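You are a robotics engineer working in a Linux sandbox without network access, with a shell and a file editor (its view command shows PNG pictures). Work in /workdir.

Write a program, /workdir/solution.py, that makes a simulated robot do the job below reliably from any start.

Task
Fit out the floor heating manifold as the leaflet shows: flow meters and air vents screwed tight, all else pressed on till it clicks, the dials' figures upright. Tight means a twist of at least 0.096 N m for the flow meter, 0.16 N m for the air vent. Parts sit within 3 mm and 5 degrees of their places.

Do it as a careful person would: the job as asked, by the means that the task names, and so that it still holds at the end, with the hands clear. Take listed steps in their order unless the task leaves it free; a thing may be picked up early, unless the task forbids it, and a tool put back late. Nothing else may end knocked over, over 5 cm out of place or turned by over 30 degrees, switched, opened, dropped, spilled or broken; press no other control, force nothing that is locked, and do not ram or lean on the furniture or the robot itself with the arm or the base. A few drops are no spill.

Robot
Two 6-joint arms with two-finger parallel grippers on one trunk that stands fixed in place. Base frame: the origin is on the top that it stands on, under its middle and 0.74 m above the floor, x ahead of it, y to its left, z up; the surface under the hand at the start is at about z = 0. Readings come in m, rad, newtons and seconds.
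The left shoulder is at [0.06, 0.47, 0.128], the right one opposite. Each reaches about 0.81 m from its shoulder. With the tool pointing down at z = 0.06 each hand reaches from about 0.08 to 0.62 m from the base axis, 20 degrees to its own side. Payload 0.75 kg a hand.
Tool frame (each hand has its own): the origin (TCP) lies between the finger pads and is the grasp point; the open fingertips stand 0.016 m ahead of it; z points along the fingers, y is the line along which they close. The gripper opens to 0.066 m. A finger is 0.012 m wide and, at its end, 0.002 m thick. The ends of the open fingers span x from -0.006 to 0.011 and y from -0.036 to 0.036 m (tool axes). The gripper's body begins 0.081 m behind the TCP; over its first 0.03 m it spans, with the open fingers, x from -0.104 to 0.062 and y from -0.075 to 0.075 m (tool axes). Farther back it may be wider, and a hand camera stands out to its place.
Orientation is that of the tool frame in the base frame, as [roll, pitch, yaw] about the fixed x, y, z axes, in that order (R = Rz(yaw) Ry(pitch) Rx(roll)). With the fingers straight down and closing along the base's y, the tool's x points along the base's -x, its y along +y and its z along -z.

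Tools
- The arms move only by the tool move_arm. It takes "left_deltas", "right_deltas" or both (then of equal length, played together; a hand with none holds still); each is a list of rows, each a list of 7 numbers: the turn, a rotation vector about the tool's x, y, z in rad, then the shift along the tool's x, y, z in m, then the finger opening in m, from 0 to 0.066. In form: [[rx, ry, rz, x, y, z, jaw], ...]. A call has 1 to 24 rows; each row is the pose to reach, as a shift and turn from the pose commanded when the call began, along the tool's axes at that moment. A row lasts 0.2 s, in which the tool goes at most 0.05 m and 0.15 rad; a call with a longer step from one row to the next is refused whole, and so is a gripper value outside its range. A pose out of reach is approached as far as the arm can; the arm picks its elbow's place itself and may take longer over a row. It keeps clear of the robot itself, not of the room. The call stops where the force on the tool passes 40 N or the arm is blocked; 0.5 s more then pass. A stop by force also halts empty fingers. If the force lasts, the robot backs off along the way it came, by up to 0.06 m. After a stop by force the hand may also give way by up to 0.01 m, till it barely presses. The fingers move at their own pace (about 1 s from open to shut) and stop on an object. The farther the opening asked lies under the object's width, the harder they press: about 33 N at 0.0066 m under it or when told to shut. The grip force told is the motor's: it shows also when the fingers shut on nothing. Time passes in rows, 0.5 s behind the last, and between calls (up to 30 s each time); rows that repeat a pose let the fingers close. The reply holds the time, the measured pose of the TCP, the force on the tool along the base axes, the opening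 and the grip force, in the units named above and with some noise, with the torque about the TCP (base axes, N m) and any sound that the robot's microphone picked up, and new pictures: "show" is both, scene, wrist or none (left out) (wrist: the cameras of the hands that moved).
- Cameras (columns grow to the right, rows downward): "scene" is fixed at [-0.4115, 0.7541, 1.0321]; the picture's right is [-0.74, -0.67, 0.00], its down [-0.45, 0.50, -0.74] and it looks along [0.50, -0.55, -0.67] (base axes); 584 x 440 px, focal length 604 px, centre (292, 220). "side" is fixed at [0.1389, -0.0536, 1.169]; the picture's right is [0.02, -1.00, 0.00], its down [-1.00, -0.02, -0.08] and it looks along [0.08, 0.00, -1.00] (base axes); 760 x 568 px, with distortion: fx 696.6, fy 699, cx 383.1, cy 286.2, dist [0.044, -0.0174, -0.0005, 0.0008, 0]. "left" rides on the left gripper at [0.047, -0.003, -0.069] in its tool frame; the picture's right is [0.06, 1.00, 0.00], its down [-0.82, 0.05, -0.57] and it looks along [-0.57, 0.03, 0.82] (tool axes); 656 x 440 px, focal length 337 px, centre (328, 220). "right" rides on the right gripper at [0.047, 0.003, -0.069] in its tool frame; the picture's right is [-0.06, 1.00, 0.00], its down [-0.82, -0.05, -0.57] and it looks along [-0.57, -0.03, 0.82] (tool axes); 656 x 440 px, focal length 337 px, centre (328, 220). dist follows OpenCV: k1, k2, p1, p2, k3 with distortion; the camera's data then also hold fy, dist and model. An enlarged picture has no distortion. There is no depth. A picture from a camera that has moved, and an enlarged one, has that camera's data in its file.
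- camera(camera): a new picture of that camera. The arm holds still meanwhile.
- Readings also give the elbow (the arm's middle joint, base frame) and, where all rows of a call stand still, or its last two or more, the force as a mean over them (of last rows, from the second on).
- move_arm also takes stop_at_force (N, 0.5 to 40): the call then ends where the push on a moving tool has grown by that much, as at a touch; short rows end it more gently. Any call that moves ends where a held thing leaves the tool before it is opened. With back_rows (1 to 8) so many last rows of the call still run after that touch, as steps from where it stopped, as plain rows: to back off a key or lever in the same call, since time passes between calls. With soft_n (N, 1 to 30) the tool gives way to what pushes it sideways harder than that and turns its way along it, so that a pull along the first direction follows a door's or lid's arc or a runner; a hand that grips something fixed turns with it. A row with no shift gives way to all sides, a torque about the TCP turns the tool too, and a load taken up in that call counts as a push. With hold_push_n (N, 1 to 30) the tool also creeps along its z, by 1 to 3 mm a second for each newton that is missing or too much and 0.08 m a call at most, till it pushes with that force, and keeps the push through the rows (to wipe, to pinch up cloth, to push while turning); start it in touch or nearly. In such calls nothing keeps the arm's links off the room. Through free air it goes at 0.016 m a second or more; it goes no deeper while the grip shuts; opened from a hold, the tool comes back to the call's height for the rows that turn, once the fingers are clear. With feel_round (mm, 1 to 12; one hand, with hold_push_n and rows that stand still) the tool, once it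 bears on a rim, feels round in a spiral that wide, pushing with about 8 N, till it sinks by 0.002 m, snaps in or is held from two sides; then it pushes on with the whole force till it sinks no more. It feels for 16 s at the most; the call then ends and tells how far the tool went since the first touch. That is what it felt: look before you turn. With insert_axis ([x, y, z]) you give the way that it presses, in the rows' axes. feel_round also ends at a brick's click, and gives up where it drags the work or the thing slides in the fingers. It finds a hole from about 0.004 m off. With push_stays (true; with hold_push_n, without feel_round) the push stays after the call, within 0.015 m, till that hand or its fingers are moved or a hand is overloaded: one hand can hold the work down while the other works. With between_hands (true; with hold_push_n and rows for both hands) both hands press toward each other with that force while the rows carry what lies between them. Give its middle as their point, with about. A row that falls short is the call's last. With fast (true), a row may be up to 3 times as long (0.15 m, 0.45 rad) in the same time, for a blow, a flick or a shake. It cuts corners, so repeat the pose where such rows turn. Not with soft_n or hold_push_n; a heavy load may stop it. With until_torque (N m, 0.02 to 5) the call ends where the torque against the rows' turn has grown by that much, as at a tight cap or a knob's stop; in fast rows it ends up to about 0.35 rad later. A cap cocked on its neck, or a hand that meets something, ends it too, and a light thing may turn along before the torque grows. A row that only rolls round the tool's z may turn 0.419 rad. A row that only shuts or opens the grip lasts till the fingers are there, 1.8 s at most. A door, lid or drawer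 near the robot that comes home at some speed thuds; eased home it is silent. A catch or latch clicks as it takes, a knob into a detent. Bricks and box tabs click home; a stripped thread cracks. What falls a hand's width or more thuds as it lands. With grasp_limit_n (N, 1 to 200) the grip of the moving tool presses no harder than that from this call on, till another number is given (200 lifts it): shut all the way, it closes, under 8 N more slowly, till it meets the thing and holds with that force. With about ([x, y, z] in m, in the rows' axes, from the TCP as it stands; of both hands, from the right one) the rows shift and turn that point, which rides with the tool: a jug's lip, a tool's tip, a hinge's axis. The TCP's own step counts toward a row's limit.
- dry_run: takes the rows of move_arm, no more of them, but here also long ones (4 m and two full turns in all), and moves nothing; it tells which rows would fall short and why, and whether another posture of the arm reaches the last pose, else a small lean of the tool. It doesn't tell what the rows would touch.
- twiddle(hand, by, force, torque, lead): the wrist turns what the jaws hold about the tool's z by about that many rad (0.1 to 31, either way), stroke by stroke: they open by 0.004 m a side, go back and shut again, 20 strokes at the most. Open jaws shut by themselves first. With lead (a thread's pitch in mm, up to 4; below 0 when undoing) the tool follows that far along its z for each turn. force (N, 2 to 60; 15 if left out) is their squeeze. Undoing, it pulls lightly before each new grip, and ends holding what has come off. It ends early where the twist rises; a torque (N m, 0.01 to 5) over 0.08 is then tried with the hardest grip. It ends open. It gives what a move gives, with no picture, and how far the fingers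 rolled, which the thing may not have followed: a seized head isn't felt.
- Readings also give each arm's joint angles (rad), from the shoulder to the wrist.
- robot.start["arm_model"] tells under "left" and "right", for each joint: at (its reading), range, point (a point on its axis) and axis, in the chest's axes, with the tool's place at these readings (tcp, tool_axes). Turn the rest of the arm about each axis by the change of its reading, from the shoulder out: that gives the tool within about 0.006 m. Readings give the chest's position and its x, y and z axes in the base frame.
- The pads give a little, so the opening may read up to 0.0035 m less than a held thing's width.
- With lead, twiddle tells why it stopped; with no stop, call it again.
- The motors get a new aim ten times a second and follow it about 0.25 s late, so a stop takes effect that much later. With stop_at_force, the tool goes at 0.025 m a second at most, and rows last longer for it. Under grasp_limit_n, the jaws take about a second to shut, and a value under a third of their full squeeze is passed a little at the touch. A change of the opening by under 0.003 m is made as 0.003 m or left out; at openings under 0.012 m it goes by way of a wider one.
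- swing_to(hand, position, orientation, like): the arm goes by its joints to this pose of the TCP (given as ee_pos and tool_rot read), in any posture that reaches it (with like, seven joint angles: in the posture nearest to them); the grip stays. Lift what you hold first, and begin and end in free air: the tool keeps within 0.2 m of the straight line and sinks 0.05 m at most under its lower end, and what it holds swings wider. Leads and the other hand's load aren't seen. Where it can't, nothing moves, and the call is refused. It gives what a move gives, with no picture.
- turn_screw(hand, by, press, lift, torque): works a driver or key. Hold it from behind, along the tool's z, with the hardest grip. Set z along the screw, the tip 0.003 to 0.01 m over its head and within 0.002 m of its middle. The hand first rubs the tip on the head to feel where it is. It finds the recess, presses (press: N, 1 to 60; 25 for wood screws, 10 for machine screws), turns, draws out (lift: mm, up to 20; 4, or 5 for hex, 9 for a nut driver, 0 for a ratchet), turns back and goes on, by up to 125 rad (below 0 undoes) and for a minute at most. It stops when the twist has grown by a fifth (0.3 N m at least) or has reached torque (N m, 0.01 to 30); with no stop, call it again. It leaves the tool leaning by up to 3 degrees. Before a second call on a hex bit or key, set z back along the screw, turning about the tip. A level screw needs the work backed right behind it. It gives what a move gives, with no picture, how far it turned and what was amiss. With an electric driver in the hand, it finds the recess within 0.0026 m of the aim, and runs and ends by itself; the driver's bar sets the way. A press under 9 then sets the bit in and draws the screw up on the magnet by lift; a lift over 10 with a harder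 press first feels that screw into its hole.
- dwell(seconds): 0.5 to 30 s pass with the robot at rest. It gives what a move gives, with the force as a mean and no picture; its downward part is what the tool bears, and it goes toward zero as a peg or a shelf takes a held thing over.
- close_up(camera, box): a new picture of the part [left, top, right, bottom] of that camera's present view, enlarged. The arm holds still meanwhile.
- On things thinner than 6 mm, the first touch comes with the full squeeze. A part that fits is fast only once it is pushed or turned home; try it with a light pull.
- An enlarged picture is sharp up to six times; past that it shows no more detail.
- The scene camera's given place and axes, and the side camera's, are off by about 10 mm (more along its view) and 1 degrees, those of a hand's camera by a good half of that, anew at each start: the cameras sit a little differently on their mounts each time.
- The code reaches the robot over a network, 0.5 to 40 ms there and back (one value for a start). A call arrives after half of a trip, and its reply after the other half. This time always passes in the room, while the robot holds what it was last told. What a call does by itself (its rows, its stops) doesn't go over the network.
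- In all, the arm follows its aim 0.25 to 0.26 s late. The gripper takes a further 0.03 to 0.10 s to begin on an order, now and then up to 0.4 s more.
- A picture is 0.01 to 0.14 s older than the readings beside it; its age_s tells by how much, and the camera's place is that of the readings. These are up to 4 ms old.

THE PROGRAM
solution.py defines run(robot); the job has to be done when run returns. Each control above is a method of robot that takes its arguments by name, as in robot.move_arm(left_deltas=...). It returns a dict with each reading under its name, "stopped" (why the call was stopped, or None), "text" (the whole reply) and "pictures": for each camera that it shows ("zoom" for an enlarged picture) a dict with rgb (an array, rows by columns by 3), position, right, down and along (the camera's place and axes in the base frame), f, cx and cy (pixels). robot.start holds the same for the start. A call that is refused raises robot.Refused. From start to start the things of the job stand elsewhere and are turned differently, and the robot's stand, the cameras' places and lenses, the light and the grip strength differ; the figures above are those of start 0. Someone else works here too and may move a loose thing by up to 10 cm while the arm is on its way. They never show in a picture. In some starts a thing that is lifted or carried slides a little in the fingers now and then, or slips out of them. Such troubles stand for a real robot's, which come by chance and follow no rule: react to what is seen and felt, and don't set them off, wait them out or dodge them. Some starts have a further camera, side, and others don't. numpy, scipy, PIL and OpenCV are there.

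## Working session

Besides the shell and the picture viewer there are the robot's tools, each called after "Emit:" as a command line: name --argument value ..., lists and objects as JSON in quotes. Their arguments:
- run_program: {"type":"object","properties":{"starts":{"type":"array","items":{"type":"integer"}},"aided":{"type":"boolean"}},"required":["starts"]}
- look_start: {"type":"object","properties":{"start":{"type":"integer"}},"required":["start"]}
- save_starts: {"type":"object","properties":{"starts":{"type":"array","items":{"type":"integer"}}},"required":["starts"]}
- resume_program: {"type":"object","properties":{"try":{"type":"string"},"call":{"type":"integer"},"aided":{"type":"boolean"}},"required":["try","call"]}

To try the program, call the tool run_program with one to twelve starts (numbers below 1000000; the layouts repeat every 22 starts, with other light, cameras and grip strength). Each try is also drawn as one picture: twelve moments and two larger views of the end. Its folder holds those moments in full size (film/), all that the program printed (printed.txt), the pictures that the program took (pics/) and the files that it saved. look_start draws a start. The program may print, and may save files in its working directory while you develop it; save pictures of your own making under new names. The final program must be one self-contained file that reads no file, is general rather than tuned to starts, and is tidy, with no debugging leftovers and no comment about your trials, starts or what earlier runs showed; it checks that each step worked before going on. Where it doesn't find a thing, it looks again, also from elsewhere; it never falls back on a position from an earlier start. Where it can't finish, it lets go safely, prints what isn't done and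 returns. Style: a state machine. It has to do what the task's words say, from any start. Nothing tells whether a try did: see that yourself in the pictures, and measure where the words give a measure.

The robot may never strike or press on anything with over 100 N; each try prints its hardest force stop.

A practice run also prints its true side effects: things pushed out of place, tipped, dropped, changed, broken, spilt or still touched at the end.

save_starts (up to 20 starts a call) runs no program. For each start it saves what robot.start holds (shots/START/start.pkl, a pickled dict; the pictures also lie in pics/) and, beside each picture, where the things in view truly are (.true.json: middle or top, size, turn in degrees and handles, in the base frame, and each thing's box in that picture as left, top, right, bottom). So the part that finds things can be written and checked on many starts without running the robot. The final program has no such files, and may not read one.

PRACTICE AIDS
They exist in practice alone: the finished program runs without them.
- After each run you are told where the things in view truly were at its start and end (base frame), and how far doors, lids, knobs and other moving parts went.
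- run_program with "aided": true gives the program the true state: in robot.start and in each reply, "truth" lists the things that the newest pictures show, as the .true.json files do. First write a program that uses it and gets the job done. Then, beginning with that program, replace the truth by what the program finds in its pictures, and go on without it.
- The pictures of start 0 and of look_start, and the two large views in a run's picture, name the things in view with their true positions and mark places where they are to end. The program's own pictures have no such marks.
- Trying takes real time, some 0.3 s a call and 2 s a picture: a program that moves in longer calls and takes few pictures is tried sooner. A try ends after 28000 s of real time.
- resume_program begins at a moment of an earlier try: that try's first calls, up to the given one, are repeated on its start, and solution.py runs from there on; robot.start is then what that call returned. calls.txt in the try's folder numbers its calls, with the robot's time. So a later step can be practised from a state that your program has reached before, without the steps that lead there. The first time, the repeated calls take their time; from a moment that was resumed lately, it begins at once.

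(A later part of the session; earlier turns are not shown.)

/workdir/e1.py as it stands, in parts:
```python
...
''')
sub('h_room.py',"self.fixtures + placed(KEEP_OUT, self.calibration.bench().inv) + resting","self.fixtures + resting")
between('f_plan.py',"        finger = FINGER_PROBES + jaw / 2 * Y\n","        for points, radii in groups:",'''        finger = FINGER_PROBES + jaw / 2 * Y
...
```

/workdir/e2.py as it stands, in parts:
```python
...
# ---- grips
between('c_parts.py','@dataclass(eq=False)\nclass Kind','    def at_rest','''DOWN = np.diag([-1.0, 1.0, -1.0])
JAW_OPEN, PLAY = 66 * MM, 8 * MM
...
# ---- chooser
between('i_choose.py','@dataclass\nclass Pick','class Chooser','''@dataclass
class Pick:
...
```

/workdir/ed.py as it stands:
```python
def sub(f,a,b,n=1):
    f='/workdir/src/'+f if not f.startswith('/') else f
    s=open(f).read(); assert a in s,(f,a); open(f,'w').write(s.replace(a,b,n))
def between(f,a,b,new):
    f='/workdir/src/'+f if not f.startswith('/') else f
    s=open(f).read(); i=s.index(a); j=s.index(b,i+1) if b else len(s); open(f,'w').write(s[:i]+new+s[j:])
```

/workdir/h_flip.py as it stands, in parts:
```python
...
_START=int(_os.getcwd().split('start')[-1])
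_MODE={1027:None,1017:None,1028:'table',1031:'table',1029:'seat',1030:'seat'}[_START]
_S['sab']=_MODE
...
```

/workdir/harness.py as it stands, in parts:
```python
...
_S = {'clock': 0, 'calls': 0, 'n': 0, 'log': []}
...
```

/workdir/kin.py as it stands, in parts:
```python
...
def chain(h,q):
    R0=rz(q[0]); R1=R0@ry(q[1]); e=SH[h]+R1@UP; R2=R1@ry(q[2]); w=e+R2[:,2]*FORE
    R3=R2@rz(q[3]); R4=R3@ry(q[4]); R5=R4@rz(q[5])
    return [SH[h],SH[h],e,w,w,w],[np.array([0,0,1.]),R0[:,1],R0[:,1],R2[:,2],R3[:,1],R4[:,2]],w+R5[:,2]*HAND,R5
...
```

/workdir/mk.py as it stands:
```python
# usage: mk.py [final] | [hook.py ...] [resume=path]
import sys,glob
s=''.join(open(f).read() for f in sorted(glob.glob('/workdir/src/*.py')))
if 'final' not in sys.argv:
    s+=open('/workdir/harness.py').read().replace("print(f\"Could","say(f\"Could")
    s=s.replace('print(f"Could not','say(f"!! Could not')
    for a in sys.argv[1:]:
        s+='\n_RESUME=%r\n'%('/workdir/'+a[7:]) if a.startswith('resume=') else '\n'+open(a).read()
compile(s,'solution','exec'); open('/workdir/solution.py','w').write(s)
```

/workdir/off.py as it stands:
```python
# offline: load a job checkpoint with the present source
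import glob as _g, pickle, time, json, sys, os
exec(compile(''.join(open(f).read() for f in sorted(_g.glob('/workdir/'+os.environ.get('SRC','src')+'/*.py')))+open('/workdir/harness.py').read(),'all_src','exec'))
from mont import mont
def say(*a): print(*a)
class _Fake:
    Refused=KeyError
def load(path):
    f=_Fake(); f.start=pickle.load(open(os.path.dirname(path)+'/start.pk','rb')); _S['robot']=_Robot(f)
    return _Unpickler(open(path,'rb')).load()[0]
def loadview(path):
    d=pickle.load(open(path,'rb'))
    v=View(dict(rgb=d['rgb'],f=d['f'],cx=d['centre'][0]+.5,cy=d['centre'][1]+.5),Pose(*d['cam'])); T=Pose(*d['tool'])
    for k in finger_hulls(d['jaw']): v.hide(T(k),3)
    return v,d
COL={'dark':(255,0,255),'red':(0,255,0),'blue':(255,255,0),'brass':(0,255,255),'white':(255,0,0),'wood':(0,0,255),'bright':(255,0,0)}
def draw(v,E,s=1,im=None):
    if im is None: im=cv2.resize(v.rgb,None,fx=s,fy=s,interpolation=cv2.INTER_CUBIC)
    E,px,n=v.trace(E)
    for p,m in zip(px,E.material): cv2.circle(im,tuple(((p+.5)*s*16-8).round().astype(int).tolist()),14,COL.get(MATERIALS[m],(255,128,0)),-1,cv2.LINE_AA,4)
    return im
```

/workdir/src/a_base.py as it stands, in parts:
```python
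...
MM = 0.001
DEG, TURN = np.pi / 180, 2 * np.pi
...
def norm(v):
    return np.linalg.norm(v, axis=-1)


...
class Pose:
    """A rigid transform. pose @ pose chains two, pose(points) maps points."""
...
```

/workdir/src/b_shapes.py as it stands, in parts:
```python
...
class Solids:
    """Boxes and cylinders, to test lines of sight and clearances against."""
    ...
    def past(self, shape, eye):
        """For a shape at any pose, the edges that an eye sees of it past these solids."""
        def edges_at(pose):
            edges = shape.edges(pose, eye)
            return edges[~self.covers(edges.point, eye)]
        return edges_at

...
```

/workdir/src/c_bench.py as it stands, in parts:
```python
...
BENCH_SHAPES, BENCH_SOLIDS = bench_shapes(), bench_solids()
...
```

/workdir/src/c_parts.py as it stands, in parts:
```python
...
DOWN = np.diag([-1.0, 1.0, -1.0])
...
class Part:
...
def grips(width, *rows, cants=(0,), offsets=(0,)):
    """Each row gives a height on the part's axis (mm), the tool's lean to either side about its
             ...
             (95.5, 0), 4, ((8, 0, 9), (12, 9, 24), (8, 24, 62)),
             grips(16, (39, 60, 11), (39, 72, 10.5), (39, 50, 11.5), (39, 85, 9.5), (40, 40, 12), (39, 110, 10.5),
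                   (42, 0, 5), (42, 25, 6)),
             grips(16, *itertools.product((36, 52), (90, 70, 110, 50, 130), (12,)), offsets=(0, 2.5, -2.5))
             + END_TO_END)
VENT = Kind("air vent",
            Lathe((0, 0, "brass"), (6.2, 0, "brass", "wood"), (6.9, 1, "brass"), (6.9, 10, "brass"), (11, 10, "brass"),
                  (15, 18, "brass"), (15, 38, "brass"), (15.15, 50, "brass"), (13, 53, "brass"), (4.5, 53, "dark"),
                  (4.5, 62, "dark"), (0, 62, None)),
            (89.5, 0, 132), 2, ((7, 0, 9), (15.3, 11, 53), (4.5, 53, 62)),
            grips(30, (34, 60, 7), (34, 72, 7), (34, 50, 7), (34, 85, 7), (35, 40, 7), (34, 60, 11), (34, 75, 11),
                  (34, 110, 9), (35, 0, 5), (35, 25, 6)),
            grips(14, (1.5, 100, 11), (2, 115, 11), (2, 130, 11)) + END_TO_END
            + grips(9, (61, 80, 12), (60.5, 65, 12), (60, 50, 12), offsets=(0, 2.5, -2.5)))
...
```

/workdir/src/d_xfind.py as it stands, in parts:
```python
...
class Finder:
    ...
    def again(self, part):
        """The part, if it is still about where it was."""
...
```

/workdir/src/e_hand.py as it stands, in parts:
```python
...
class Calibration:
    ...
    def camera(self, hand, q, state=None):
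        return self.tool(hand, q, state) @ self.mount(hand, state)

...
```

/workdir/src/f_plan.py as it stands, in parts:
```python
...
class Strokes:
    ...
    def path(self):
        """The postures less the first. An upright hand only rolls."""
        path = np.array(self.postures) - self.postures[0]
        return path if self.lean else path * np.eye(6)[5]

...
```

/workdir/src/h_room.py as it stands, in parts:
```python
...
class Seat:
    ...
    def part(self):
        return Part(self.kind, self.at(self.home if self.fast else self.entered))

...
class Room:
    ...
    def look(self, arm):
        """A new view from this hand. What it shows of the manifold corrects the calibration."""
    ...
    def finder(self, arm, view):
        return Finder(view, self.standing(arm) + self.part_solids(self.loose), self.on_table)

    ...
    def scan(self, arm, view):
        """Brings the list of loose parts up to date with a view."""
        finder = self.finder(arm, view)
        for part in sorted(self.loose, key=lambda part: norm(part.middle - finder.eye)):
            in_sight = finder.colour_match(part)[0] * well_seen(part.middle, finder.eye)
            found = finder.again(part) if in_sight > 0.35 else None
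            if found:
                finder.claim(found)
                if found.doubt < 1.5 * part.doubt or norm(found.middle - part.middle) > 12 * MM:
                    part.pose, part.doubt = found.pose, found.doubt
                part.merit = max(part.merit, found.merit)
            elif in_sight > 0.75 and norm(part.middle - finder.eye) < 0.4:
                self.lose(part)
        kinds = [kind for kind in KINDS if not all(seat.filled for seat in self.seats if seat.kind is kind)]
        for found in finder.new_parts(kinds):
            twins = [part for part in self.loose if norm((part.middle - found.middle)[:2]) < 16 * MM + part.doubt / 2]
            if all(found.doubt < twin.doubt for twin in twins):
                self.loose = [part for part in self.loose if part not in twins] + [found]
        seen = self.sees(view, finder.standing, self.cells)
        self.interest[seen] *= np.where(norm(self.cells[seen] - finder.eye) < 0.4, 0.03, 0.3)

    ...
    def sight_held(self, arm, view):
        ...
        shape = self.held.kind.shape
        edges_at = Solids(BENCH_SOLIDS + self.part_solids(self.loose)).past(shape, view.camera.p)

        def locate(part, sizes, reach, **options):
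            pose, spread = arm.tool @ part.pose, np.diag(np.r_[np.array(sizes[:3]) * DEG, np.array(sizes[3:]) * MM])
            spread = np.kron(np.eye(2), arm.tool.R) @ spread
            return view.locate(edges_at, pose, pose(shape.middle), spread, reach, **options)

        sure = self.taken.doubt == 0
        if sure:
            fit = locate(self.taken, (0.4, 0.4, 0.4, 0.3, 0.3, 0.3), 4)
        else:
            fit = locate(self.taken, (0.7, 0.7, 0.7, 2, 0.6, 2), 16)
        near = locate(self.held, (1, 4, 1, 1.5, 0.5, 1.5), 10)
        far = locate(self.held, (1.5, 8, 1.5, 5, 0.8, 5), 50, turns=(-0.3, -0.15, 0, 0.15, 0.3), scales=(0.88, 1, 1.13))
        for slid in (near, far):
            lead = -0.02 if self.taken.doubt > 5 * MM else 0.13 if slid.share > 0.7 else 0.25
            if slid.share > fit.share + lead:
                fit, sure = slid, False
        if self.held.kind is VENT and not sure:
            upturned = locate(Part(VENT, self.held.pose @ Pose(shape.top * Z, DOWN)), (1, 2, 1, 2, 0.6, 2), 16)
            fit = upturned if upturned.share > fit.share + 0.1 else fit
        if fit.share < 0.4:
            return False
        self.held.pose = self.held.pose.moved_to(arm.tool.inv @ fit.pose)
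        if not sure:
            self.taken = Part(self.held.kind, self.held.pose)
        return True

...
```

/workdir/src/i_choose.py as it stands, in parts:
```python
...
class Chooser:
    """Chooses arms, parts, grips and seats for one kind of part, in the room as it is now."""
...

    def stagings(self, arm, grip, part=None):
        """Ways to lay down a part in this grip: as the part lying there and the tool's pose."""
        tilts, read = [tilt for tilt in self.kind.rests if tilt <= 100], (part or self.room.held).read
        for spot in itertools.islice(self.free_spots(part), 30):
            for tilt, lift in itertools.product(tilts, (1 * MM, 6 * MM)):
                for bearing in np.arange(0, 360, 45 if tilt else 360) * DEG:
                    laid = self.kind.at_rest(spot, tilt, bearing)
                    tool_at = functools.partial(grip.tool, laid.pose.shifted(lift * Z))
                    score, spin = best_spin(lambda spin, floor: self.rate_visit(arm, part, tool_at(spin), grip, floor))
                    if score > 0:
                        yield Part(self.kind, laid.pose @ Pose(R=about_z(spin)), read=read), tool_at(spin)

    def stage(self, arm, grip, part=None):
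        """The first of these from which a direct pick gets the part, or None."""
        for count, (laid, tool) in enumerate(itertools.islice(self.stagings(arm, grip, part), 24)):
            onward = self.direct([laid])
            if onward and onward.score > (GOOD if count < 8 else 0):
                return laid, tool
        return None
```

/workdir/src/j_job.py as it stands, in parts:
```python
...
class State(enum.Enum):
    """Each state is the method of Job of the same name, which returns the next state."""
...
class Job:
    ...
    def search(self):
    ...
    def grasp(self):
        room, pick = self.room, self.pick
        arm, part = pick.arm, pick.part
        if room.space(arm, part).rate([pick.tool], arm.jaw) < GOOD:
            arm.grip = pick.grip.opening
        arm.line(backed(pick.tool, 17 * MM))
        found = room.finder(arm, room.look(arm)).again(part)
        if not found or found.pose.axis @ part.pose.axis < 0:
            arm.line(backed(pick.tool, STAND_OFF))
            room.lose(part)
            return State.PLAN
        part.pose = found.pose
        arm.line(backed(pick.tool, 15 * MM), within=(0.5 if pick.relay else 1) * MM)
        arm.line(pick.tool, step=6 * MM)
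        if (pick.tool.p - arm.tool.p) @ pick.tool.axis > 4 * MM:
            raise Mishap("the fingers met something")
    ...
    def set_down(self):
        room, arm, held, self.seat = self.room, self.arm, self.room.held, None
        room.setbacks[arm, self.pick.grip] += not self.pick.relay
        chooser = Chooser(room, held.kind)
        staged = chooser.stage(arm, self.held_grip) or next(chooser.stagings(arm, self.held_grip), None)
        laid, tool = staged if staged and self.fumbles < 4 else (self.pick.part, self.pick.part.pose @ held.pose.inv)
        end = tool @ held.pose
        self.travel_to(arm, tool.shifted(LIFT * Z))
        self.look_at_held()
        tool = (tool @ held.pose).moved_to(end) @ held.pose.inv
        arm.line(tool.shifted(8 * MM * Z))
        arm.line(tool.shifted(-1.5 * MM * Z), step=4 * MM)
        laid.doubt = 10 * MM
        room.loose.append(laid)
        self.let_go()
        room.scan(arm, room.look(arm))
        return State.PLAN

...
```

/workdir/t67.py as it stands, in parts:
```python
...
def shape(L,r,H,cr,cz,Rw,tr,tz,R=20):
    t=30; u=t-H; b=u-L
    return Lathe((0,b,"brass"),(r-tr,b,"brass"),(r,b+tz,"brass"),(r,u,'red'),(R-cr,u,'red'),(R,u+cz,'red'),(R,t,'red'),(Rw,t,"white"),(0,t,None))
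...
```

View /workdir/runs/045_start1031/film.png

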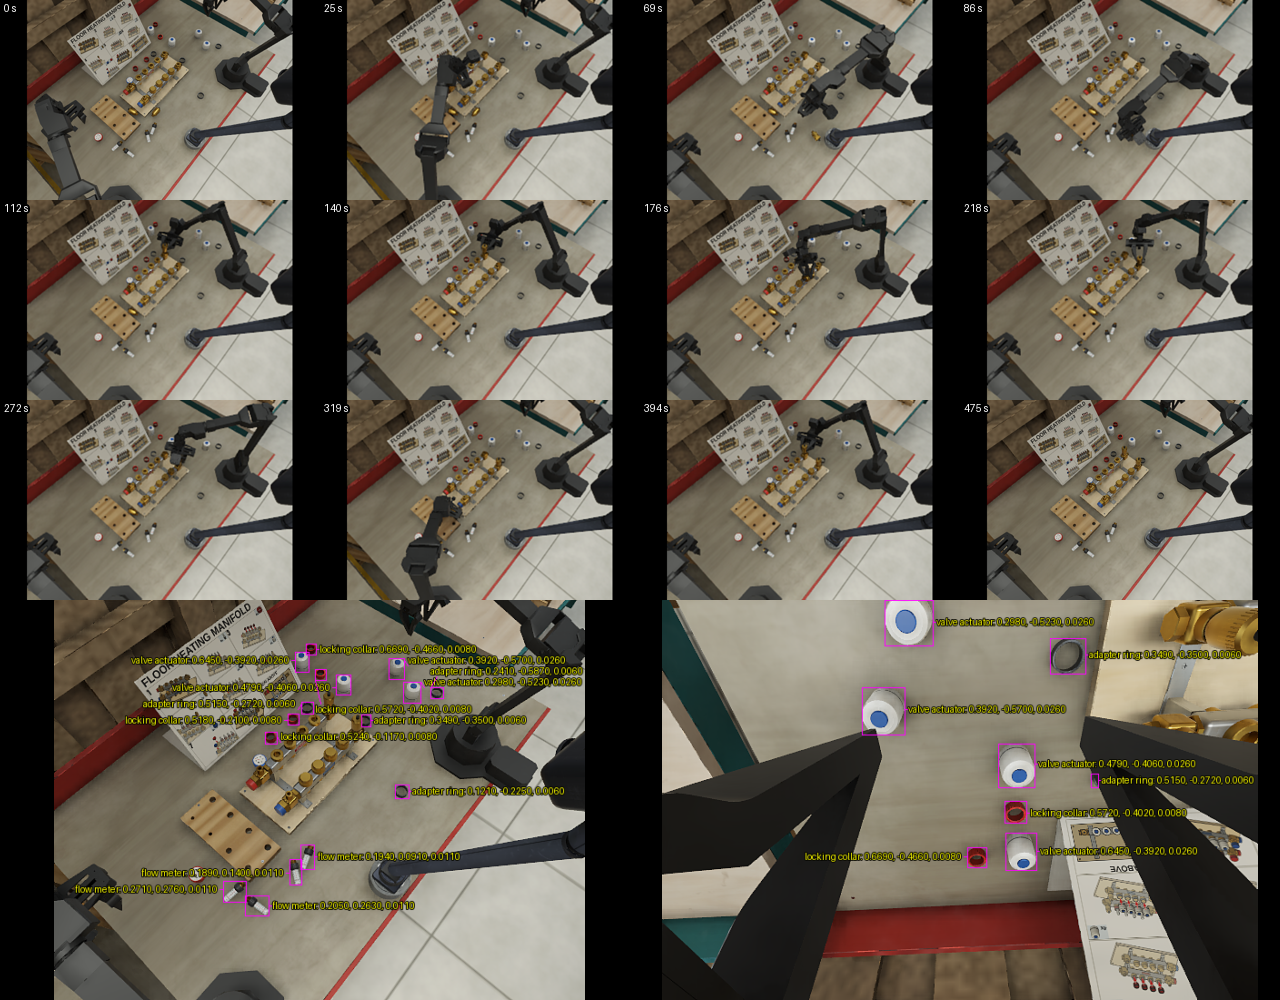

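```bash
cd /workdir && python3 - <<'P'
from ed import sub
sub('c_parts.py','''             grips(16, (39, 60, 11), (39, 72, 10.5), (39, 50, 11.5), (39, 85, 9.5), (40, 40, 12), (39, 110, 10.5),
                   (42, 0, 5), (42, 25, 6)),
             grips(16, *itertools''','''             grips(16, (39, 60, 11), (39, 72, 10.5), (39, 50, 11.5), (39, 85, 9.5), (40, 40, 12), (42, 0, 5),
                   (42, 25, 6)),
             grips(16, (39, 110, 10.5))
             + grips(16, *itertools''')
sub('c_parts.py','''                  (34, 110, 9), (35, 0, 5), (35, 25, 6)),
            grips(14, (1.5''','''                  (35, 0, 5), (35, 25, 6)),
            grips(30, (34, 110, 9)) + grips(14, (1.5''')
sub('h_room.py','''        far = locate(self.held, (1.5, 8, 1.5, 5, 0.8, 5), 50, turns=(-0.3, -0.15, 0, 0.15, 0.3), scales=(0.88, 1, 1.13))
        for slid in (near, far):
''','''        for slid in (near, search(self.held)):
''')
sub('h_room.py','''        sure = self.taken.doubt == 0
''','''        search = functools.partial(locate, sizes=(1.5, 8, 1.5, 5, 0.8, 5), reach=50, turns=(-0.3, -0.15, 0, 0.15, 0.3),
                                   scales=(0.88, 1, 1.13))
        sure = self.taken.doubt == 0
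''')
sub('h_room.py','''locate(Part(VENT, self.held.pose @ Pose(shape.top * Z, DOWN)), (1, 2, 1, 2, 0.6, 2), 16)''','''search(Part(VENT, self.held.pose @ Pose(shape.top * Z, DOWN)))''')
sub('h_room.py','''elif in_sight > 0.75 and norm(part.middle - finder.eye) < 0.4:''','''elif in_sight > 0.75 and norm(part.middle - finder.eye) < 0.4 and not part.on_seat:''')
sub('j_job.py','''        found = room.finder(arm, room.look(arm)).again(part)
''','''        found = room.finder(arm, room.look(arm)).again(part) or part.on_seat and part
''')
P
sed -n '/def sight_held/,/def sight_seated/p' src/h_room.py; grep -n "METER = " -A22 src/c_parts.py
cat > t_flip2.py <<'P'
exec(open('off.py').read())
import multiprocessing as mp
def say(*a): pass
def one(d):
    out=[]
    for f in sorted(_g.glob(d+'/v*.pk')):
        v,dd=loadview(f); n=int(f[-7:-3])
        if dd['held'] and dd['held'][0]=='air vent':
            T=Pose(*dd['tool']); H=Pose(*dd['held'][1:]); shape=VENT.shape
            edges_at = Solids(BENCH_SOLIDS).past(shape, v.camera.p)
            def locate(H, sizes, reach, **o):
                pose, spread = T @ H, np.diag(np.r_[np.array(sizes[:3]) * DEG, np.array(sizes[3:]) * MM])
                spread = np.kron(np.eye(2), T.R) @ spread
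                return v.locate(edges_at, pose, pose(shape.middle), spread, reach, **o)
            far=dict(sizes=(1.5, 8, 1.5, 5, 0.8, 5), reach=50, turns=(-0.3, -0.15, 0, 0.15, 0.3),scales=(0.88, 1, 1.13))
            a=locate(H,(1, 4, 1, 1.5, 0.5, 1.5), 10); a2=locate(H,**far); b=locate(H@Pose(shape.top*Z,DOWN),**far)
            out.append((d,n,dd['state'],a.share,a2.share,b.share,b.count))
    return out
ds=sorted(_g.glob('runs/04[013]_*'))+sorted(_g.glob('runs/034_*'))+['runs/045_start1027','runs/045_start1017']
with mp.Pool(2) as p: R=[x for o in p.map(one,ds,1) for x in o]
a=np.array([x[3:6] for x in R]); np.set_printoptions(precision=2); print(len(R),np.percentile(a,[0,5,50,95,100],axis=0))
for x in sorted(R,key=lambda x:x[3]-x[5])[:14]: print(x[0][5:],x[1],x[2],np.round(x[3:],2))
P
python3 t_flip2.py
```

```text
    def sight_held(self, arm, view):
        """Finds how the part lies in the fingers: as first seen, unless it has slid. Tells whether it was seen."""
        shape = self.held.kind.shape
        edges_at = Solids(BENCH_SOLIDS + self.part_solids(self.loose)).past(shape, view.camera.p)

        def locate(part, sizes, reach, **options):
            pose, spread = arm.tool @ part.pose, np.diag(np.r_[np.array(sizes[:3]) * DEG, np.array(sizes[3:]) * MM])
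            spread = np.kron(np.eye(2), arm.tool.R) @ spread
            return view.locate(edges_at, pose, pose(shape.middle), spread, reach, **options)

        search = functools.partial(locate, sizes=(1.5, 8, 1.5, 5, 0.8, 5), reach=50, turns=(-0.3, -0.15, 0, 0.15, 0.3),
                                   scales=(0.88, 1, 1.13))
        sure = self.taken.doubt == 0
        if sure:
            fit = locate(self.taken, (0.4, 0.4, 0.4, 0.3, 0.3, 0.3), 4)
        else:
            fit = locate(self.taken, (0.7, 0.7, 0.7, 2, 0.6, 2), 16)
        near = locate(self.held, (1, 4, 1, 1.5, 0.5, 1.5), 10)
        for slid in (near, search(self.held)):
            lead = -0.02 if self.taken.doubt > 5 * MM else 0.13 if slid.share > 0.7 else 0.25
            if slid.share > fit.share + lead:
                fit, sure = slid, False
        if self.held.kind is VENT and not sure:
            upturned = search(Part(VENT, self.held.pose @ Pose(shape.top * Z, DOWN)))
            fit = upturned if upturned.share > fit.share + 0.1 else fit
        if fit.share < 0.4:
            return False
        self.held.pose = self.held.pose.moved_to(arm.tool.inv @ fit.pose)
        if not sure:
            self.taken = Part(self.held.kind, self.held.pose)
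        return True

    def sight_seated(self, arm, view, seat):
115:METER = Kind("flow meter",
116-             Lathe((0, 0, "brass"), (7.1, 0, "brass", "wood"), (7.8, 1, "brass"), (7.8, 10, "dark"), (11.8, 10, "dark"),
117-                   (11.8, 22, "dark"), (8, 26, "white"), (8, 60, "white"), (6.5, 62, "white"), (0, 62, None)),
118-             (95.5, 0), 4, ((8, 0, 9), (12, 9, 24), (8, 24, 62)),
119-             grips(16, (39, 60, 11), (39, 72, 10.5), (39, 50, 11.5), (39, 85, 9.5), (40, 40, 12), (42, 0, 5),
120-                   (42, 25, 6)),
121-             grips(16, (39, 110, 10.5))
122-             + grips(16, *itertools.product((36, 52), (90, 70, 110, 50, 130), (12,)), offsets=(0, 2.5, -2.5))
123-             + END_TO_END)
124-VENT = Kind("air vent",
125-            Lathe((0, 0, "brass"), (6.2, 0, "brass", "wood"), (6.9, 1, "brass"), (6.9, 10, "brass"), (11, 10, "brass"),
126-                  (15, 18, "brass"), (15, 38, "brass"), (15.15, 50, "brass"), (13, 53, "brass"), (4.5, 53, "dark"),
127-                  (4.5, 62, "dark"), (0, 62, None)),
128-            (89.5, 0, 132), 2, ((7, 0, 9), (15.3, 11, 53), (4.5, 53, 62)),
129-            grips(30, (34, 60, 7), (34, 72, 7), (34, 50, 7), (34, 85, 7), (35, 40, 7), (34, 60, 11), (34, 75, 11),
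130-                  (35, 0, 5), (35, 25, 6)),
131-            grips(30, (34, 110, 9)) + grips(14, (1.5, 100, 11), (2, 115, 11), (2, 130, 11)) + END_TO_END
132-            + grips(9, (61, 80, 12), (60.5, 65, 12), (60, 50, 12), offsets=(0, 2.5, -2.5)))
133-COLLAR = Kind("locking collar",
134-              Lathe((12.7, 0, "red"), (16.2, 0, "red"), (16.2, 16, "red"), (12.7, 16, "red"), (12.7, 0, None)),
135-              (0, 90), 4, ((16.5, 0, 16),),
136-              grips(33, (3.2, 0, 16), (4.8, 15, 16), (6.2, 30, 16), (7, 42, 16), (8, 60, 10), (8, 90, 8)),
137-              rim_grips(33, 16), two_way=True)
200 [[0.33 0.51 0.29]
 [0.59 0.62 0.35]
 [0.77 0.78 0.45]
 [0.93 0.93 0.63]
 [1.   1.   0.93]]
043_start1012 683 GRASP [ 0.5   0.95  0.93 14.  ]
034_start4 810 SET_DOWN [ 0.33  1.    0.62 52.  ]
034_start4 807 GRASP [ 0.43  0.51  0.6  62.  ]
034_start6 621 INSERT [ 0.51  0.69  0.56 87.  ]
034_start6 618 CARRY [  0.56   0.62   0.56 112.  ]
041_start1003 1081 GRASP [ 0.77  0.93  0.75 58.  ]
034_start6 625 INSERT [ 0.59  0.68  0.55 89.  ]
034_start6 613 GRASP [ 0.42  0.59  0.34 94.  ]
034_start7 646 GRASP [  0.7   0.7   0.6 127. ]
034_start2 710 CARRY [  0.74   0.76   0.62 103.  ]
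034_start8 842 INSERT [  0.61   0.65   0.49 102.  ]
043_start1017 1201 INSERT [  0.7    0.71   0.55 102.  ]
043_start1022 1027 INSERT [ 0.74  0.76  0.59 95.  ]
034_start1 787 INSERT [ 0.63  0.64  0.48 94.  ]
```

```bash
cd /workdir && python3 - <<'P'
from ed import sub
sub('h_room.py','''        near = locate(self.held, (1, 4, 1, 1.5, 0.5, 1.5), 10)
        for slid in (near, search(self.held)):
''','''        near, far = locate(self.held, (1, 4, 1, 1.5, 0.5, 1.5), 10), search(self.held)
        for slid in (near, far):
''')
sub('h_room.py','''            fit = upturned if upturned.share > fit.share + 0.1 else fit
''','''            if upturned.share > max(fit.share, far.share, 0.5) + 0.12 and upturned.worth > fit.worth:
                fit = upturned
''')
sub('/workdir/h_flip.py',"1029:'seat',1030:'seat'","1029:'seat',1030:'seat',1033:'seat'")
P
python3 mk.py h_flip.py
```

```text
(no output)
```

Emit:
run_program --starts '[1029,1030,1033,1031]' --aided true

```text
start 1029: the program ran to its end; ended at 567 s after 421 calls; force stops 0; side effects: none; picture: runs/046_start1029/film.png
truly, at the start (base frame, m): flow meter middle [0.28, 0.248, 0.011], turned 53.0 degrees; locking collar middle [0.503, -0.021, 0.008], turned 42.0 degrees; adapter ring middle [0.22, -0.259, 0.006], turned -98.0 degrees; valve actuator middle [0.194, -0.437, 0.026], turned 41.0 degrees; flow meter middle [0.459, 0.208, 0.011], turned -76.0 degrees; locking collar middle [0.472, -0.154, 0.008], turned -53.0 degrees; adapter ring middle [0.513, -0.373, 0.006], turned 66.0 degrees; valve actuator middle [0.125, -0.298, 0.026], turned -152.0 degrees; flow meter middle [0.496, 0.321, 0.011], turned 51.0 degrees; locking collar middle [0.425, -0.265, 0.008],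 turned 96.0 degrees; adapter ring middle [0.138, 0.012, 0.006], turned -98.0 degrees; valve actuator middle [0.352, -0.342, 0.026], turned 52.0 degrees; flow meter middle [0.2, 0.408, 0.011], turned 52.0 degrees; locking collar middle [0.147, -0.188, 0.008], turned -165.0 degrees; adapter ring middle [0.375, -0.421, 0.006], turned 100.0 degrees; valve actuator middle [0.442, -0.4, 0.026], turned 148.0 degrees
truly, at the end (base frame, m): flow meter middle [0.28, 0.248, 0.011], turned 53.0 degrees; locking collar middle [0.503, -0.021, 0.008], turned 42.0 degrees; adapter ring middle [0.22, -0.259, 0.006], turned -98.0 degrees; valve actuator middle [0.194, -0.437, 0.026], turned 41.0 degrees; flow meter middle [0.459, 0.208, 0.011], turned -76.0 degrees; locking collar middle [0.472, -0.154, 0.008], turned -53.0 degrees; adapter ring middle [0.513, -0.373, 0.006], turned 66.0 degrees; valve actuator middle [0.125, -0.298, 0.026], turned -152.0 degrees; flow meter middle [0.496, 0.321, 0.011], turned 51.0 degrees; locking collar middle [0.425, -0.265, 0.008], turned 96.0 degrees; adapter ring middle [0.138, 0.012, 0.006], turned -98.0 degrees; valve actuator middle [0.352, -0.342, 0.026], turned 52.0 degrees; flow meter middle [0.2, 0.408, 0.011], turned 52.0 degrees; locking collar middle [0.147, -0.188, 0.008], turned -165.0 degrees; adapter ring middle [0.375, -0.421, 0.006], turned 100.0 degrees; valve actuator middle [0.442, -0.4, 0.026], turned 148.0 degrees
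The manifold is fitted out.

start 1030: the program ran to its end; ended at 370 s after 258 calls; force stops 0; side effects: air vent2 is still touched; picture: runs/046_start1030/film.png
truly, at the start (base frame, m): flow meter middle [0.088, 0.029, 0.011], turned -123.0 degrees; locking collar middle [0.454, -0.599, 0.008], turned -166.0 degrees; adapter ring middle [0.264, -0.447, 0.006], turned 134.0 degrees; valve actuator middle [0.427, -0.335, 0.026], turned 49.0 degrees; flow meter middle [0.461, -0.065, 0.011], turned 17.0 degrees; locking collar middle [0.417, -0.449, 0.008], turned -37.0 degrees; adapter ring middle [0.182, -0.442, 0.006], turned -113.0 degrees; valve actuator middle [0.33, -0.594, 0.026], turned 176.0 degrees; flow meter middle [0.118, 0.129, 0.011], turned -70.0 degrees; locking collar middle [0.292, -0.373, 0.008], turned -90.0 degrees; adapter ring middle [0.038, -0.2, 0.006], turned 35.0 degrees; valve actuator middle [0.516, -0.441, 0.026], turned -43.0 degrees; flow meter middle [0.193, 0.096, 0.011], turned 110.0 degrees; locking collar middle [0.441, -0.154, 0.008], turned -176.0 degrees; adapter ring middle [0.334, -0.466, 0.006], turned 180.0 degrees; valve actuator middle [0.429, -0.218, 0.026], turned 135.0 degrees
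truly, at the end (base frame, m): flow meter middle [0.088, 0.029, 0.011], turned -123.0 degrees; locking collar middle [0.454, -0.599, 0.008], turned -166.0 degrees; adapter ring middle [0.264, -0.447, 0.006], turned 134.0 degrees; valve actuator middle [0.427, -0.335, 0.026], turned 49.0 degrees; flow meter middle [0.461, -0.065, 0.011], turned 17.0 degrees; locking collar middle [0.417, -0.449, 0.008], turned -37.0 degrees; adapter ring middle [0.182, -0.442, 0.006], turned -113.0 degrees; valve actuator middle [0.33, -0.594, 0.026], turned 176.0 degrees; flow meter middle [0.118, 0.129, 0.011], turned -70.0 degrees; locking collar middle [0.292, -0.373, 0.008], turned -90.0 degrees; adapter ring middle [0.038, -0.2, 0.006], turned 35.0 degrees; valve actuator middle [0.516, -0.441, 0.026], turned -43.0 degrees; flow meter middle [0.193, 0.096, 0.011], turned 110.0 degrees; locking collar middle [0.441, -0.154, 0.008], turned -176.0 degrees; adapter ring middle [0.334, -0.466, 0.006], turned 180.0 degrees; valve actuator middle [0.429, -0.218, 0.026], turned 135.0 degrees

start 1033: the program ran to its end; ended at 634 s after 467 calls; force stops 0; side effects: none; picture: runs/046_start1033/film.png
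truly, at the start (base frame, m): flow meter middle [0.454, 0.098, 0.011], turned 168.0 degrees; locking collar middle [0.344, -0.463, 0.008], turned 0.0 degrees; adapter ring middle [0.108, -0.297, 0.006], turned -180.0 degrees; valve actuator middle [0.384, -0.396, 0.026], turned 171.0 degrees; flow meter middle [0.243, 0.298, 0.011], turned -4.0 degrees; locking collar middle [0.384, -0.564, 0.008], turned 89.0 degrees; adapter ring middle [0.219, -0.387, 0.006], turned 71.0 degrees; valve actuator middle [0.62, -0.51, 0.026], turned -55.0 degrees; flow meter middle [0.338, 0.283, 0.011], turned -176.0 degrees; locking collar middle [0.292, -0.384, 0.008], turned -74.0 degrees; adapter ring middle [0.203, -0.136, 0.006], turned -89.0 degrees; valve actuator middle [0.231, -0.534, 0.026], turned 151.0 degrees; flow meter middle [0.236, 0.148, 0.011], turned 135.0 degrees; locking collar middle [0.51, -0.117, 0.008], turned 106.0 degrees; adapter ring middle [0.463, -0.433, 0.006], turned -58.0 degrees; valve actuator middle [0.59, -0.401, 0.026], turned -116.0 degrees
truly, at the end (base frame, m): flow meter middle [0.454, 0.098, 0.011], turned 168.0 degrees; locking collar middle [0.344, -0.463, 0.008], turned 0.0 degrees; adapter ring middle [0.108, -0.297, 0.006], turned -180.0 degrees; valve actuator middle [0.384, -0.396, 0.026], turned 171.0 degrees; flow meter middle [0.243, 0.298, 0.011], turned -4.0 degrees; locking collar middle [0.384, -0.564, 0.008], turned 89.0 degrees; adapter ring middle [0.219, -0.387, 0.006], turned 71.0 degrees; valve actuator middle [0.62, -0.51, 0.026], turned -55.0 degrees; flow meter middle [0.338, 0.283, 0.011], turned -176.0 degrees; locking collar middle [0.292, -0.384, 0.008], turned -74.0 degrees; adapter ring middle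 [0.203, -0.136, 0.006], turned -89.0 degrees; valve actuator middle [0.231, -0.534, 0.026], turned 151.0 degrees; flow meter middle [0.236, 0.148, 0.011], turned 135.0 degrees; locking collar middle [0.51, -0.117, 0.008], turned 106.0 degrees; adapter ring middle [0.463, -0.433, 0.006], turned -58.0 degrees; valve actuator middle [0.59, -0.401, 0.026], turned -116.0 degrees
The manifold is fitted out.

start 1031: the program ran to its end; ended at 330 s after 241 calls; force stops 0; side effects: none; picture: runs/046_start1031/film.png
truly, at the start (base frame, m): flow meter middle [0.205, 0.263, 0.011], turned 117.0 degrees; locking collar middle [0.669, -0.466, 0.008], turned -156.0 degrees; adapter ring middle [0.121, -0.225, 0.006], turned -60.0 degrees; valve actuator middle [0.298, -0.523, 0.026], turned -6.0 degrees; flow meter middle [0.189, 0.14, 0.011], turned 75.0 degrees; locking collar middle [0.518, -0.21, 0.008], turned -156.0 degrees; adapter ring middle [0.349, -0.35, 0.006], turned -60.0 degrees; valve actuator middle [0.479, -0.406, 0.026], turned 99.0 degrees; flow meter middle [0.271, 0.276, 0.011], turned 13.0 degrees; locking collar middle [0.572, -0.402, 0.008], turned 169.0 degrees; adapter ring middle [0.241, -0.587, 0.006], turned 28.0 degrees; valve actuator middle [0.645, -0.392, 0.026], turned 134.0 degrees; flow meter middle [0.194, 0.091, 0.011], turned -180.0 degrees; locking collar middle [0.524, -0.117, 0.008], turned 89.0 degrees; adapter ring middle [0.515, -0.272, 0.006], turned 23.0 degrees; valve actuator middle [0.392, -0.57, 0.026], turned -176.0 degrees
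truly, at the end (base frame, m): flow meter middle [0.205, 0.263, 0.011], turned 117.0 degrees; locking collar middle [0.669, -0.466, 0.008], turned -156.0 degrees; adapter ring middle [0.121, -0.225, 0.006], turned -60.0 degrees; valve actuator middle [0.298, -0.523, 0.026], turned -6.0 degrees; flow meter middle [0.189, 0.14, 0.011], turned 75.0 degrees; locking collar middle [0.518, -0.21, 0.008], turned -156.0 degrees; adapter ring middle [0.349, -0.35, 0.006], turned -60.0 degrees; valve actuator middle [0.479, -0.406, 0.026], turned 99.0 degrees; flow meter middle [0.271, 0.276, 0.011], turned 13.0 degrees; locking collar middle [0.572, -0.402, 0.008], turned 169.0 degrees; adapter ring middle [0.241, -0.587, 0.006], turned 28.0 degrees; valve actuator middle [0.645, -0.392, 0.026], turned 134.0 degrees; flow meter middle [0.194, 0.091, 0.011], turned -180.0 degrees; locking collar middle [0.524, -0.117, 0.008], turned 89.0 degrees; adapter ring middle [0.515, -0.272, 0.006], turned 23.0 degrees; valve actuator middle [0.392, -0.57, 0.026], turned -176.0 degrees
The manifold is fitted out.
```

```bash
cd /workdir; for s in 1029 1030; do echo == $s; grep -v "turn \|look \|line z\|strokes\|PLAN" runs/046_start$s/dev.txt | cut -c1-200 | sed -n '8,110p'; done
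```

```text
== 1029
29 #23   pick ('left', 'air vent [ 60. 403.  15.] tilt 90 d11.6', 'lean -60 w30 ', 'spin 0', 'score 5.3')
29 #23 APPROACH 
50 #26     scan missing [0, 0, 1, 1, 3, 1, 0] interest 626 + [] - []
50 #26 GRASP 
62 #38     BLIND held
62 #38 CARRY 
67 #41     BLIND held
67 #41 INSERT air vent on the flow bar
68 #44     BLIND held
78 #50       sink off [ 4.7 -1.7] rim +0.0 depth 1.2 at [ 5.7 -2.9] F [-1.4  1.3  5.4]
89 #58       sink off [0. 0.] rim -1.2 depth 8.3 at [0.5 0.3] F [ 0.9 -1.4 -1. ]
90 #60     BLIND held
90 #60 RELEASE 
93 #63     SABOTAGE OFF
93 #63 CHECK 
94 #65     seated air vent on the flow bar True 0.52 133 [-0.   0.8 -0.   0.4  0.6 -1. ] search 0.52
94 #65 SCREW air vent on the flow bar
202 #137 CHECK 
202 #139     seated air vent on the flow bar False 0.52 133 [-0.   0.8 -0.   0.4  0.6 -1. ] search 0.52
206 #142     seated air vent on the flow bar True 0.47 146 [-3.5  0.9 -0.1  0.9  1.1 -0.7] search 0.47
206 #142 SCREW air vent on the flow bar
314 #220 CHECK 
314 #222     seated air vent on the flow bar False 0.47 146 [-3.5  0.9 -0.1  0.9  1.1 -0.7] search 0.47
317 #225     seated air vent on the flow bar True 0.50 141 [ 1.4  4.3  0.   2.  -1.  -7.4] search 0.50
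317 #225   pick ('right', 'air vent [  50. -135.  126.] tilt 0 d0.0', 'lean -60 w30 ', 'spin 150', 'score 5.3')
317 #225 APPROACH 
320 #228     scan missing [0, 0, 1, 1, 3, 1, 0] interest 626 + ['air vent [  50. -135.  126.] tilt 0 d3.0'] - ['air vent [ 60. 402.  15.] tilt 90 d0.8']
320 #228 GRASP 
328 #237     held True 0.34/0.42/0.82 113 slid [ 0.4  0.1 39.4 -0.   0.   0. ] mid [-1.2 -0.2  2.7] lean 120.3 0.2 jaw 28.9
328 #237 CARRY 
328 #237 SET_DOWN 
336 #241     held True 0.85/0.85/0.85 113 slid [ 0.   0.  -0.  -0.  -0.  -0.1] mid [-1.2 -0.2  2.9] lean 120.3 0.2 jaw 28.9
342 #248     scan missing [0, 0, 1, 1, 3, 1, 0] interest 624 + ['air vent [-211. -103.   15.] tilt 90 d0.8'] - ['air vent [  50. -135.  126.] tilt 0 d3.0']
342 #248   pick ('right', 'air vent [-211. -103.   15.] tilt 90 d0.8', 'lean 85 w30 ', 'spin 180', 'score 2.2')
342 #248 APPROACH 
345 #251     scan missing [0, 0, 1, 1, 3, 1, 0] interest 621 + [] - []
345 #251 GRASP 
353 #260     held True 0.80/0.80/0.44 92 slid [-117.7 -118.5   30.2  -45.    45.5    5.7] mid [-1.2  0.1  6. ] lean 85.3 -0.1 jaw 28.5
353 #260 CARRY 
358 #263     held True 0.70/0.67/0.70 119 slid [-0.2 -0.   0.   0.  -0.1 -0. ] mid [-1.3  0.1  5.9] lean 85.4 0.0 jaw 28.5
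358 #263 INSERT air vent on the flow bar
361 #267     held True 0.67/0.68/0.68 117 slid [-0.1 -0.1 -0.   0.1 -0.1  0. ] mid [-1.3  0.1  5.9] lean 85.4 -0.0 jaw 28.5
364 #269       sink off [3.8 3.2] rim +0.0 depth 0.4 at [4.1 3.2] F [-1.8 -2.4  5.7]
370 #274       sink off [0. 0.] rim -0.4 depth 2.5 at [0.4 1.2] F [-0.8 -2.2  7.2]
371 #275       press 16 z 109.5 [ 0.4 -0.   0.3 -0.7 -0.4 -3.2] F [-4.5 -4.2 13.4]
372 #277     held True 0.80/0.79/0.79 106 slid [ 0.  -0.1 -0.   0.1  0.   0. ] mid [-1.2  0.   6. ] lean 85.3 -0.3 jaw 28.4
372 #277 RELEASE 
375 #280 CHECK 
376 #282     seated air vent on the flow bar True 0.66 144 [-0.2 -0.7  0.  -0.4  0.6  4.1] search 0.66
376 #282 SCREW air vent on the flow bar
438 #324 CHECK 
439 #326     seated air vent on the flow bar True 0.70 142 [-1.2 -0.   0.   0.5 -1.  -0.7] search 0.70
439 #326   pick ('left', 'air vent [131. 113.  15.] tilt 90 d4.9', 'lean -110 w30 relay', 'spin 350', 'score 4.2')
439 #326 APPROACH 
447 #331     scan missing [0, 0, 1, 1, 3, 1, 0] interest 918 + ['air vent [193.  87.  15.] tilt 90 d1.0'] - ['air vent [131. 113.  15.] tilt 90 d4.9', 'air vent [-212. -102.   15.] tilt 90 d0.8']
447 #331   pick ('left', 'air vent [193.  87.  15.] tilt 90 d1.0', 'lean -72 w30 ', 'spin 10', 'score 3.3')
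447 #331 APPROACH 
451 #334     scan missing [0, 0, 1, 1, 3, 1, 0] interest 893 + [] - []
451 #334   pick ('left', 'air vent [191.  85.  15.] tilt 90 d0.7', 'lean 72 w30 ', 'spin 170', 'score 2.6')
451 #334 APPROACH 
454 #337     scan missing [0, 0, 1, 1, 3, 1, 0] interest 865 + [] - []
454 #337 GRASP 
462 #346     held True 0.73/0.72/0.42 93 slid [-151.6   86.9   -0.6   21.    50.3   -0.2] mid [-0.5  0.4 10.8] lean 71.6 -0.5 jaw 28.9
462 #346 CARRY 
467 #349     held True 0.73/0.70/0.76 103 slid [ 1.2 -0.8 -0.   0.7  1.2  0. ] mid [-0.4  0.5 10.9] lean 71.5 -0.6 jaw 28.9
469 #352     held True 0.73/0.79/0.75 113 slid [ 1.6 -0.8 -4.4  0.9  1.4 -0. ] mid [-0.4  0.5 10.8] lean 71.5 -0.6 jaw 28.9
479 #358       sink off [-3.2 -3.8] rim +0.0 depth 0.8 at [-2.2 -4.1] F [-0.6  4.4  5.4]
488 #365       sink off [0. 0.] rim -0.8 depth 1.9 at [ 0.4 -1. ] F [0.7 2.7 3.5]
491 #366       press 16 z 94.6 [-0.2  0.2 -0.   0.6 -0.2 -4.3] F [ 3.3 -9.8 10.3]
491 #368     held True 0.77/0.77/0.81 98 slid [ 0.7 -0.7 -4.5  0.7  0.6 -0.1] mid [-0.3  0.3 10.8] lean 71.5 -0.1 jaw 28.9
491 #368 RELEASE 
495 #371 CHECK 
561 #416 CHECK 
562 #418 FINISH 
== 1030
28 #23   pick ('left', 'air vent [  7. 392.  15.] tilt 90 d6.8', 'lean -60 w30 ', 'spin 0', 'score 4.6')
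28 #23 APPROACH 
54 #26     scan missing [0, 1, 1, 1, 1, 1, 0] interest 700 + [] - []
54 #26 GRASP 
64 #36     BLIND held
64 #36 CARRY 
70 #39     BLIND held
77 #45     BLIND held
85 #49       sink off [4.7 1.7] rim +0.0 depth 1.8 at [5.5 0. ] F [ 1.1 -5.3  3. ]
97 #57       sink off [0. 0.] rim -1.8 depth 8.5 at [1.6 1. ] F [-0.2  3.9  0.2]
98 #59     BLIND held
98 #59 RELEASE 
102 #62     SABOTAGE OFF
102 #62 CHECK 
215 #137 CHECK 
332 #223 CHECK 
335 #228   pick ('right', 'air vent [ -50. -135.  112.] tilt 0 d0.0', 'lean -60 w30 ', 'spin 300', 'score 5.3')
335 #228 APPROACH 
341 #231     scan missing [0, 1, 1, 1, 1, 1, 0] interest 700 + ['air vent [ -50. -135.  112.] tilt 0 d3.0'] - ['air vent [ 10. 391.  15.] tilt 90 d0.8']
341 #231 GRASP 
349 #240     held True 0.34/0.45/0.70 105 slid [ 0.5 -0.7 91.2  0.   0.   0. ] mid [ 4.7  0.1 -4.6] lean 119.2 -0.5 jaw 26.1
349 #240 CARRY 
349 #240 SET_DOWN 
349 #240 !! Could not lay the part on the table for another grip: a pose is out of reach.
349 #240 RECOVER 
353 #243     held True 0.75/0.76/0.77 105 slid [-0.   0.  -0.  -0.   0.1  0. ] mid [ 4.7  0.1 -4.8] lean 119.2 -0.5 jaw 26.1
353 #243 CARRY 
353 #243 SET_DOWN 
353 #243 !! Could not lay the part on the table for another grip: a pose is out of reach.
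353 #243 RECOVER 
356 #246     held True 0.77/0.77/0.75 105 slid [ 0.  0.  0.  0. -0.  0.] mid [ 4.7  0.1 -4.7] lean 119.2 -0.5 jaw 26.1
356 #246 CARRY 
356 #246 SET_DOWN 
356 #246 !! Could not lay the part on the table for another grip: a pose is out of reach.
356 #246 RECOVER 
360 #249     held True 0.69/0.66/0.68 106 slid [ 0.5  0.1  0.   0.1 -0.4 -0.1] mid [ 4.7  0.  -4.6] lean 119.0 -0.4 jaw 26.1
360 #249 SET_DOWN 
360 #249 !! Could not lay the part on the table for another grip: a pose is out of reach.
360 #249 RECOVER 
363 #252     held True 0.64/0.68/0.68 105 slid [ 0.1 -0.1 -0.  -0.1 -0.1 -0. ] mid [ 4.7 -0.  -4.6] lean 119.2 -0.3 jaw 26.1
363 #252 SET_DOWN 
363 #252 !! Could not lay the part on the table for another grip: a pose is out of reach.
363 #252 RECOVER 
366 #253       ! move_arm ['right hand out of reach, approached as far as the arm can: row 2 (row 2: joint 5 at its end (1 is at the shoulder); short by 0.004 m and 0.0 rad)']
367 #255     held True 0.69/0.69/0.74 105 slid [-0.4 -0.2 -0.   0.2 -0.5 -0.3] mid [ 4.6 -0.  -4.6] lean 119.1 -0.2 jaw 26.1
367 #255 SET_DOWN 
367 #255 !! Could not lay the part on the table for another grip: a pose is out of reach.
367 #255 RECOVER 
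369 #256       ! move_arm ['right hand out of reach, approached as far as the arm can: row 1 (row 1: joint 5 at its end (1 is at the shoulder); short by 0.009 m and 0.017 rad)']
370 #258     held True 0.68/0.70/0.73 105 slid [ 0.1 -0.1 -0.   0.3 -0.9 -0.3] mid [ 4.7  0.  -4.6] lean 119.1 -0.4 jaw 26.1
370 #258 SET_DOWN 
370 #258 !! Could not lay the part on the table for another grip: a pose is out of reach.
```

```bash
cd /workdir && python3 - <<'P'
from ed import sub
sub('i_choose.py','''    def stagings(self, arm, grip, part=None):
        """Ways to lay down a part in this grip: as the part lying there and the tool's pose."""''','''    def stagings(self, arm, grip, part=None, lifts=(1 * MM, 6 * MM)):
        """Ways to lay down a part in this grip, letting go at these heights: the part lying there, the tool's pose."""''')
sub('i_choose.py','itertools.product(tilts, (1 * MM, 6 * MM))','itertools.product(tilts, lifts)')
sub('j_job.py','''        chooser = Chooser(room, held.kind)
        staged = chooser.stage(arm, self.held_grip) or next(chooser.stagings(arm, self.held_grip), None)
        laid, tool = staged if staged and self.fumbles < 4 else (self.pick.part, self.pick.part.pose @ held.pose.inv)
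''','''        chooser, grip = Chooser(room, held.kind), self.held_grip
        anyhow = itertools.chain(chooser.stagings(arm, grip), chooser.stagings(arm, grip, lifts=(11 * MM, 16 * MM)))
        staged = (self.fumbles < 4 or self.fumbles % 2) and (chooser.stage(arm, grip) or next(anyhow, None))
        laid, tool = staged or (self.pick.part, self.pick.part.pose @ held.pose.inv)
''')
P
ls runs/046_start1030/j024*; sed -n 238,242p runs/046_start1030/calls.txt
cat > h_flip2.py <<'P'
def _HOOK(job,state,nxt):
    if job.mishaps>6 or _S['clock']>1200: return State.END
    return nxt
P
python3 - <<'P'
exec(open('/workdir/off.py').read())
job=load('/workdir/runs/046_start1030/j0237.pk') if os.path.exists('/workdir/runs/046_start1030/j0237.pk') else None
print(sorted(os.path.basename(f) for f in _g.glob('/workdir/runs/046_start1030/j02*.pk')))
P
```

```text
runs/046_start1030/j0240.pk
runs/046_start1030/j0243.pk
runs/046_start1030/j0246.pk
runs/046_start1030/j0249.pk
238 348.4 s move_arm
239 349.1 s move_arm
240 349.1 s camera
241 352.0 s move_arm
242 352.7 s move_arm
['j0223.pk', 'j0228.pk', 'j0231.pk', 'j0240.pk', 'j0243.pk', 'j0246.pk', 'j0249.pk', 'j0252.pk', 'j0255.pk', 'j0258.pk']
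```

```bash
cd /workdir && python3 mk.py h_flip2.py resume=runs/046_start1030/j0240.pk && awk 'length>120' src/*.py
```

```text
(no output)
```

Emit:
resume_program --try "046_start1030" --call 240 --aided true

```text
start 1030: the program ran to its end; ended at 610 s after 190 calls; force stops 0; side effects: none; picture: runs/047_start1030/film.png
truly, at the start (base frame, m): flow meter middle [0.088, 0.029, 0.011], turned -123.0 degrees; locking collar middle [0.454, -0.599, 0.008], turned -166.0 degrees; adapter ring middle [0.264, -0.447, 0.006], turned 134.0 degrees; valve actuator middle [0.427, -0.335, 0.026], turned 49.0 degrees; flow meter middle [0.461, -0.065, 0.011], turned 17.0 degrees; locking collar middle [0.417, -0.449, 0.008], turned -37.0 degrees; adapter ring middle [0.182, -0.442, 0.006], turned -113.0 degrees; valve actuator middle [0.33, -0.594, 0.026], turned 176.0 degrees; flow meter middle [0.118, 0.129, 0.011], turned -70.0 degrees; locking collar middle [0.292, -0.373, 0.008], turned -90.0 degrees; adapter ring middle [0.038, -0.2, 0.006], turned 35.0 degrees; valve actuator middle [0.516, -0.441, 0.026], turned -43.0 degrees; flow meter middle [0.193, 0.096, 0.011], turned 110.0 degrees; locking collar middle [0.441, -0.154, 0.008], turned -176.0 degrees; adapter ring middle [0.334, -0.466, 0.006], turned 180.0 degrees; valve actuator middle [0.429, -0.218, 0.026], turned 135.0 degrees
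truly, at the end (base frame, m): flow meter middle [0.088, 0.029, 0.011], turned -123.0 degrees; locking collar middle [0.454, -0.599, 0.008], turned -166.0 degrees; adapter ring middle [0.264, -0.447, 0.006], turned 134.0 degrees; valve actuator middle [0.427, -0.335, 0.026], turned 49.0 degrees; flow meter middle [0.461, -0.065, 0.011], turned 17.0 degrees; locking collar middle [0.417, -0.449, 0.008], turned -37.0 degrees; adapter ring middle [0.182, -0.442, 0.006], turned -113.0 degrees; valve actuator middle [0.33, -0.594, 0.026], turned 176.0 degrees; flow meter middle [0.118, 0.129, 0.011], turned -70.0 degrees; locking collar middle [0.292, -0.373, 0.008], turned -90.0 degrees; adapter ring middle [0.038, -0.2, 0.006], turned 35.0 degrees; valve actuator middle [0.516, -0.441, 0.026], turned -43.0 degrees; flow meter middle [0.193, 0.096, 0.011], turned 110.0 degrees; locking collar middle [0.441, -0.154, 0.008], turned -176.0 degrees; adapter ring middle [0.334, -0.466, 0.006], turned 180.0 degrees; valve actuator middle [0.429, -0.218, 0.026], turned 135.0 degrees
The manifold is fitted out.
```

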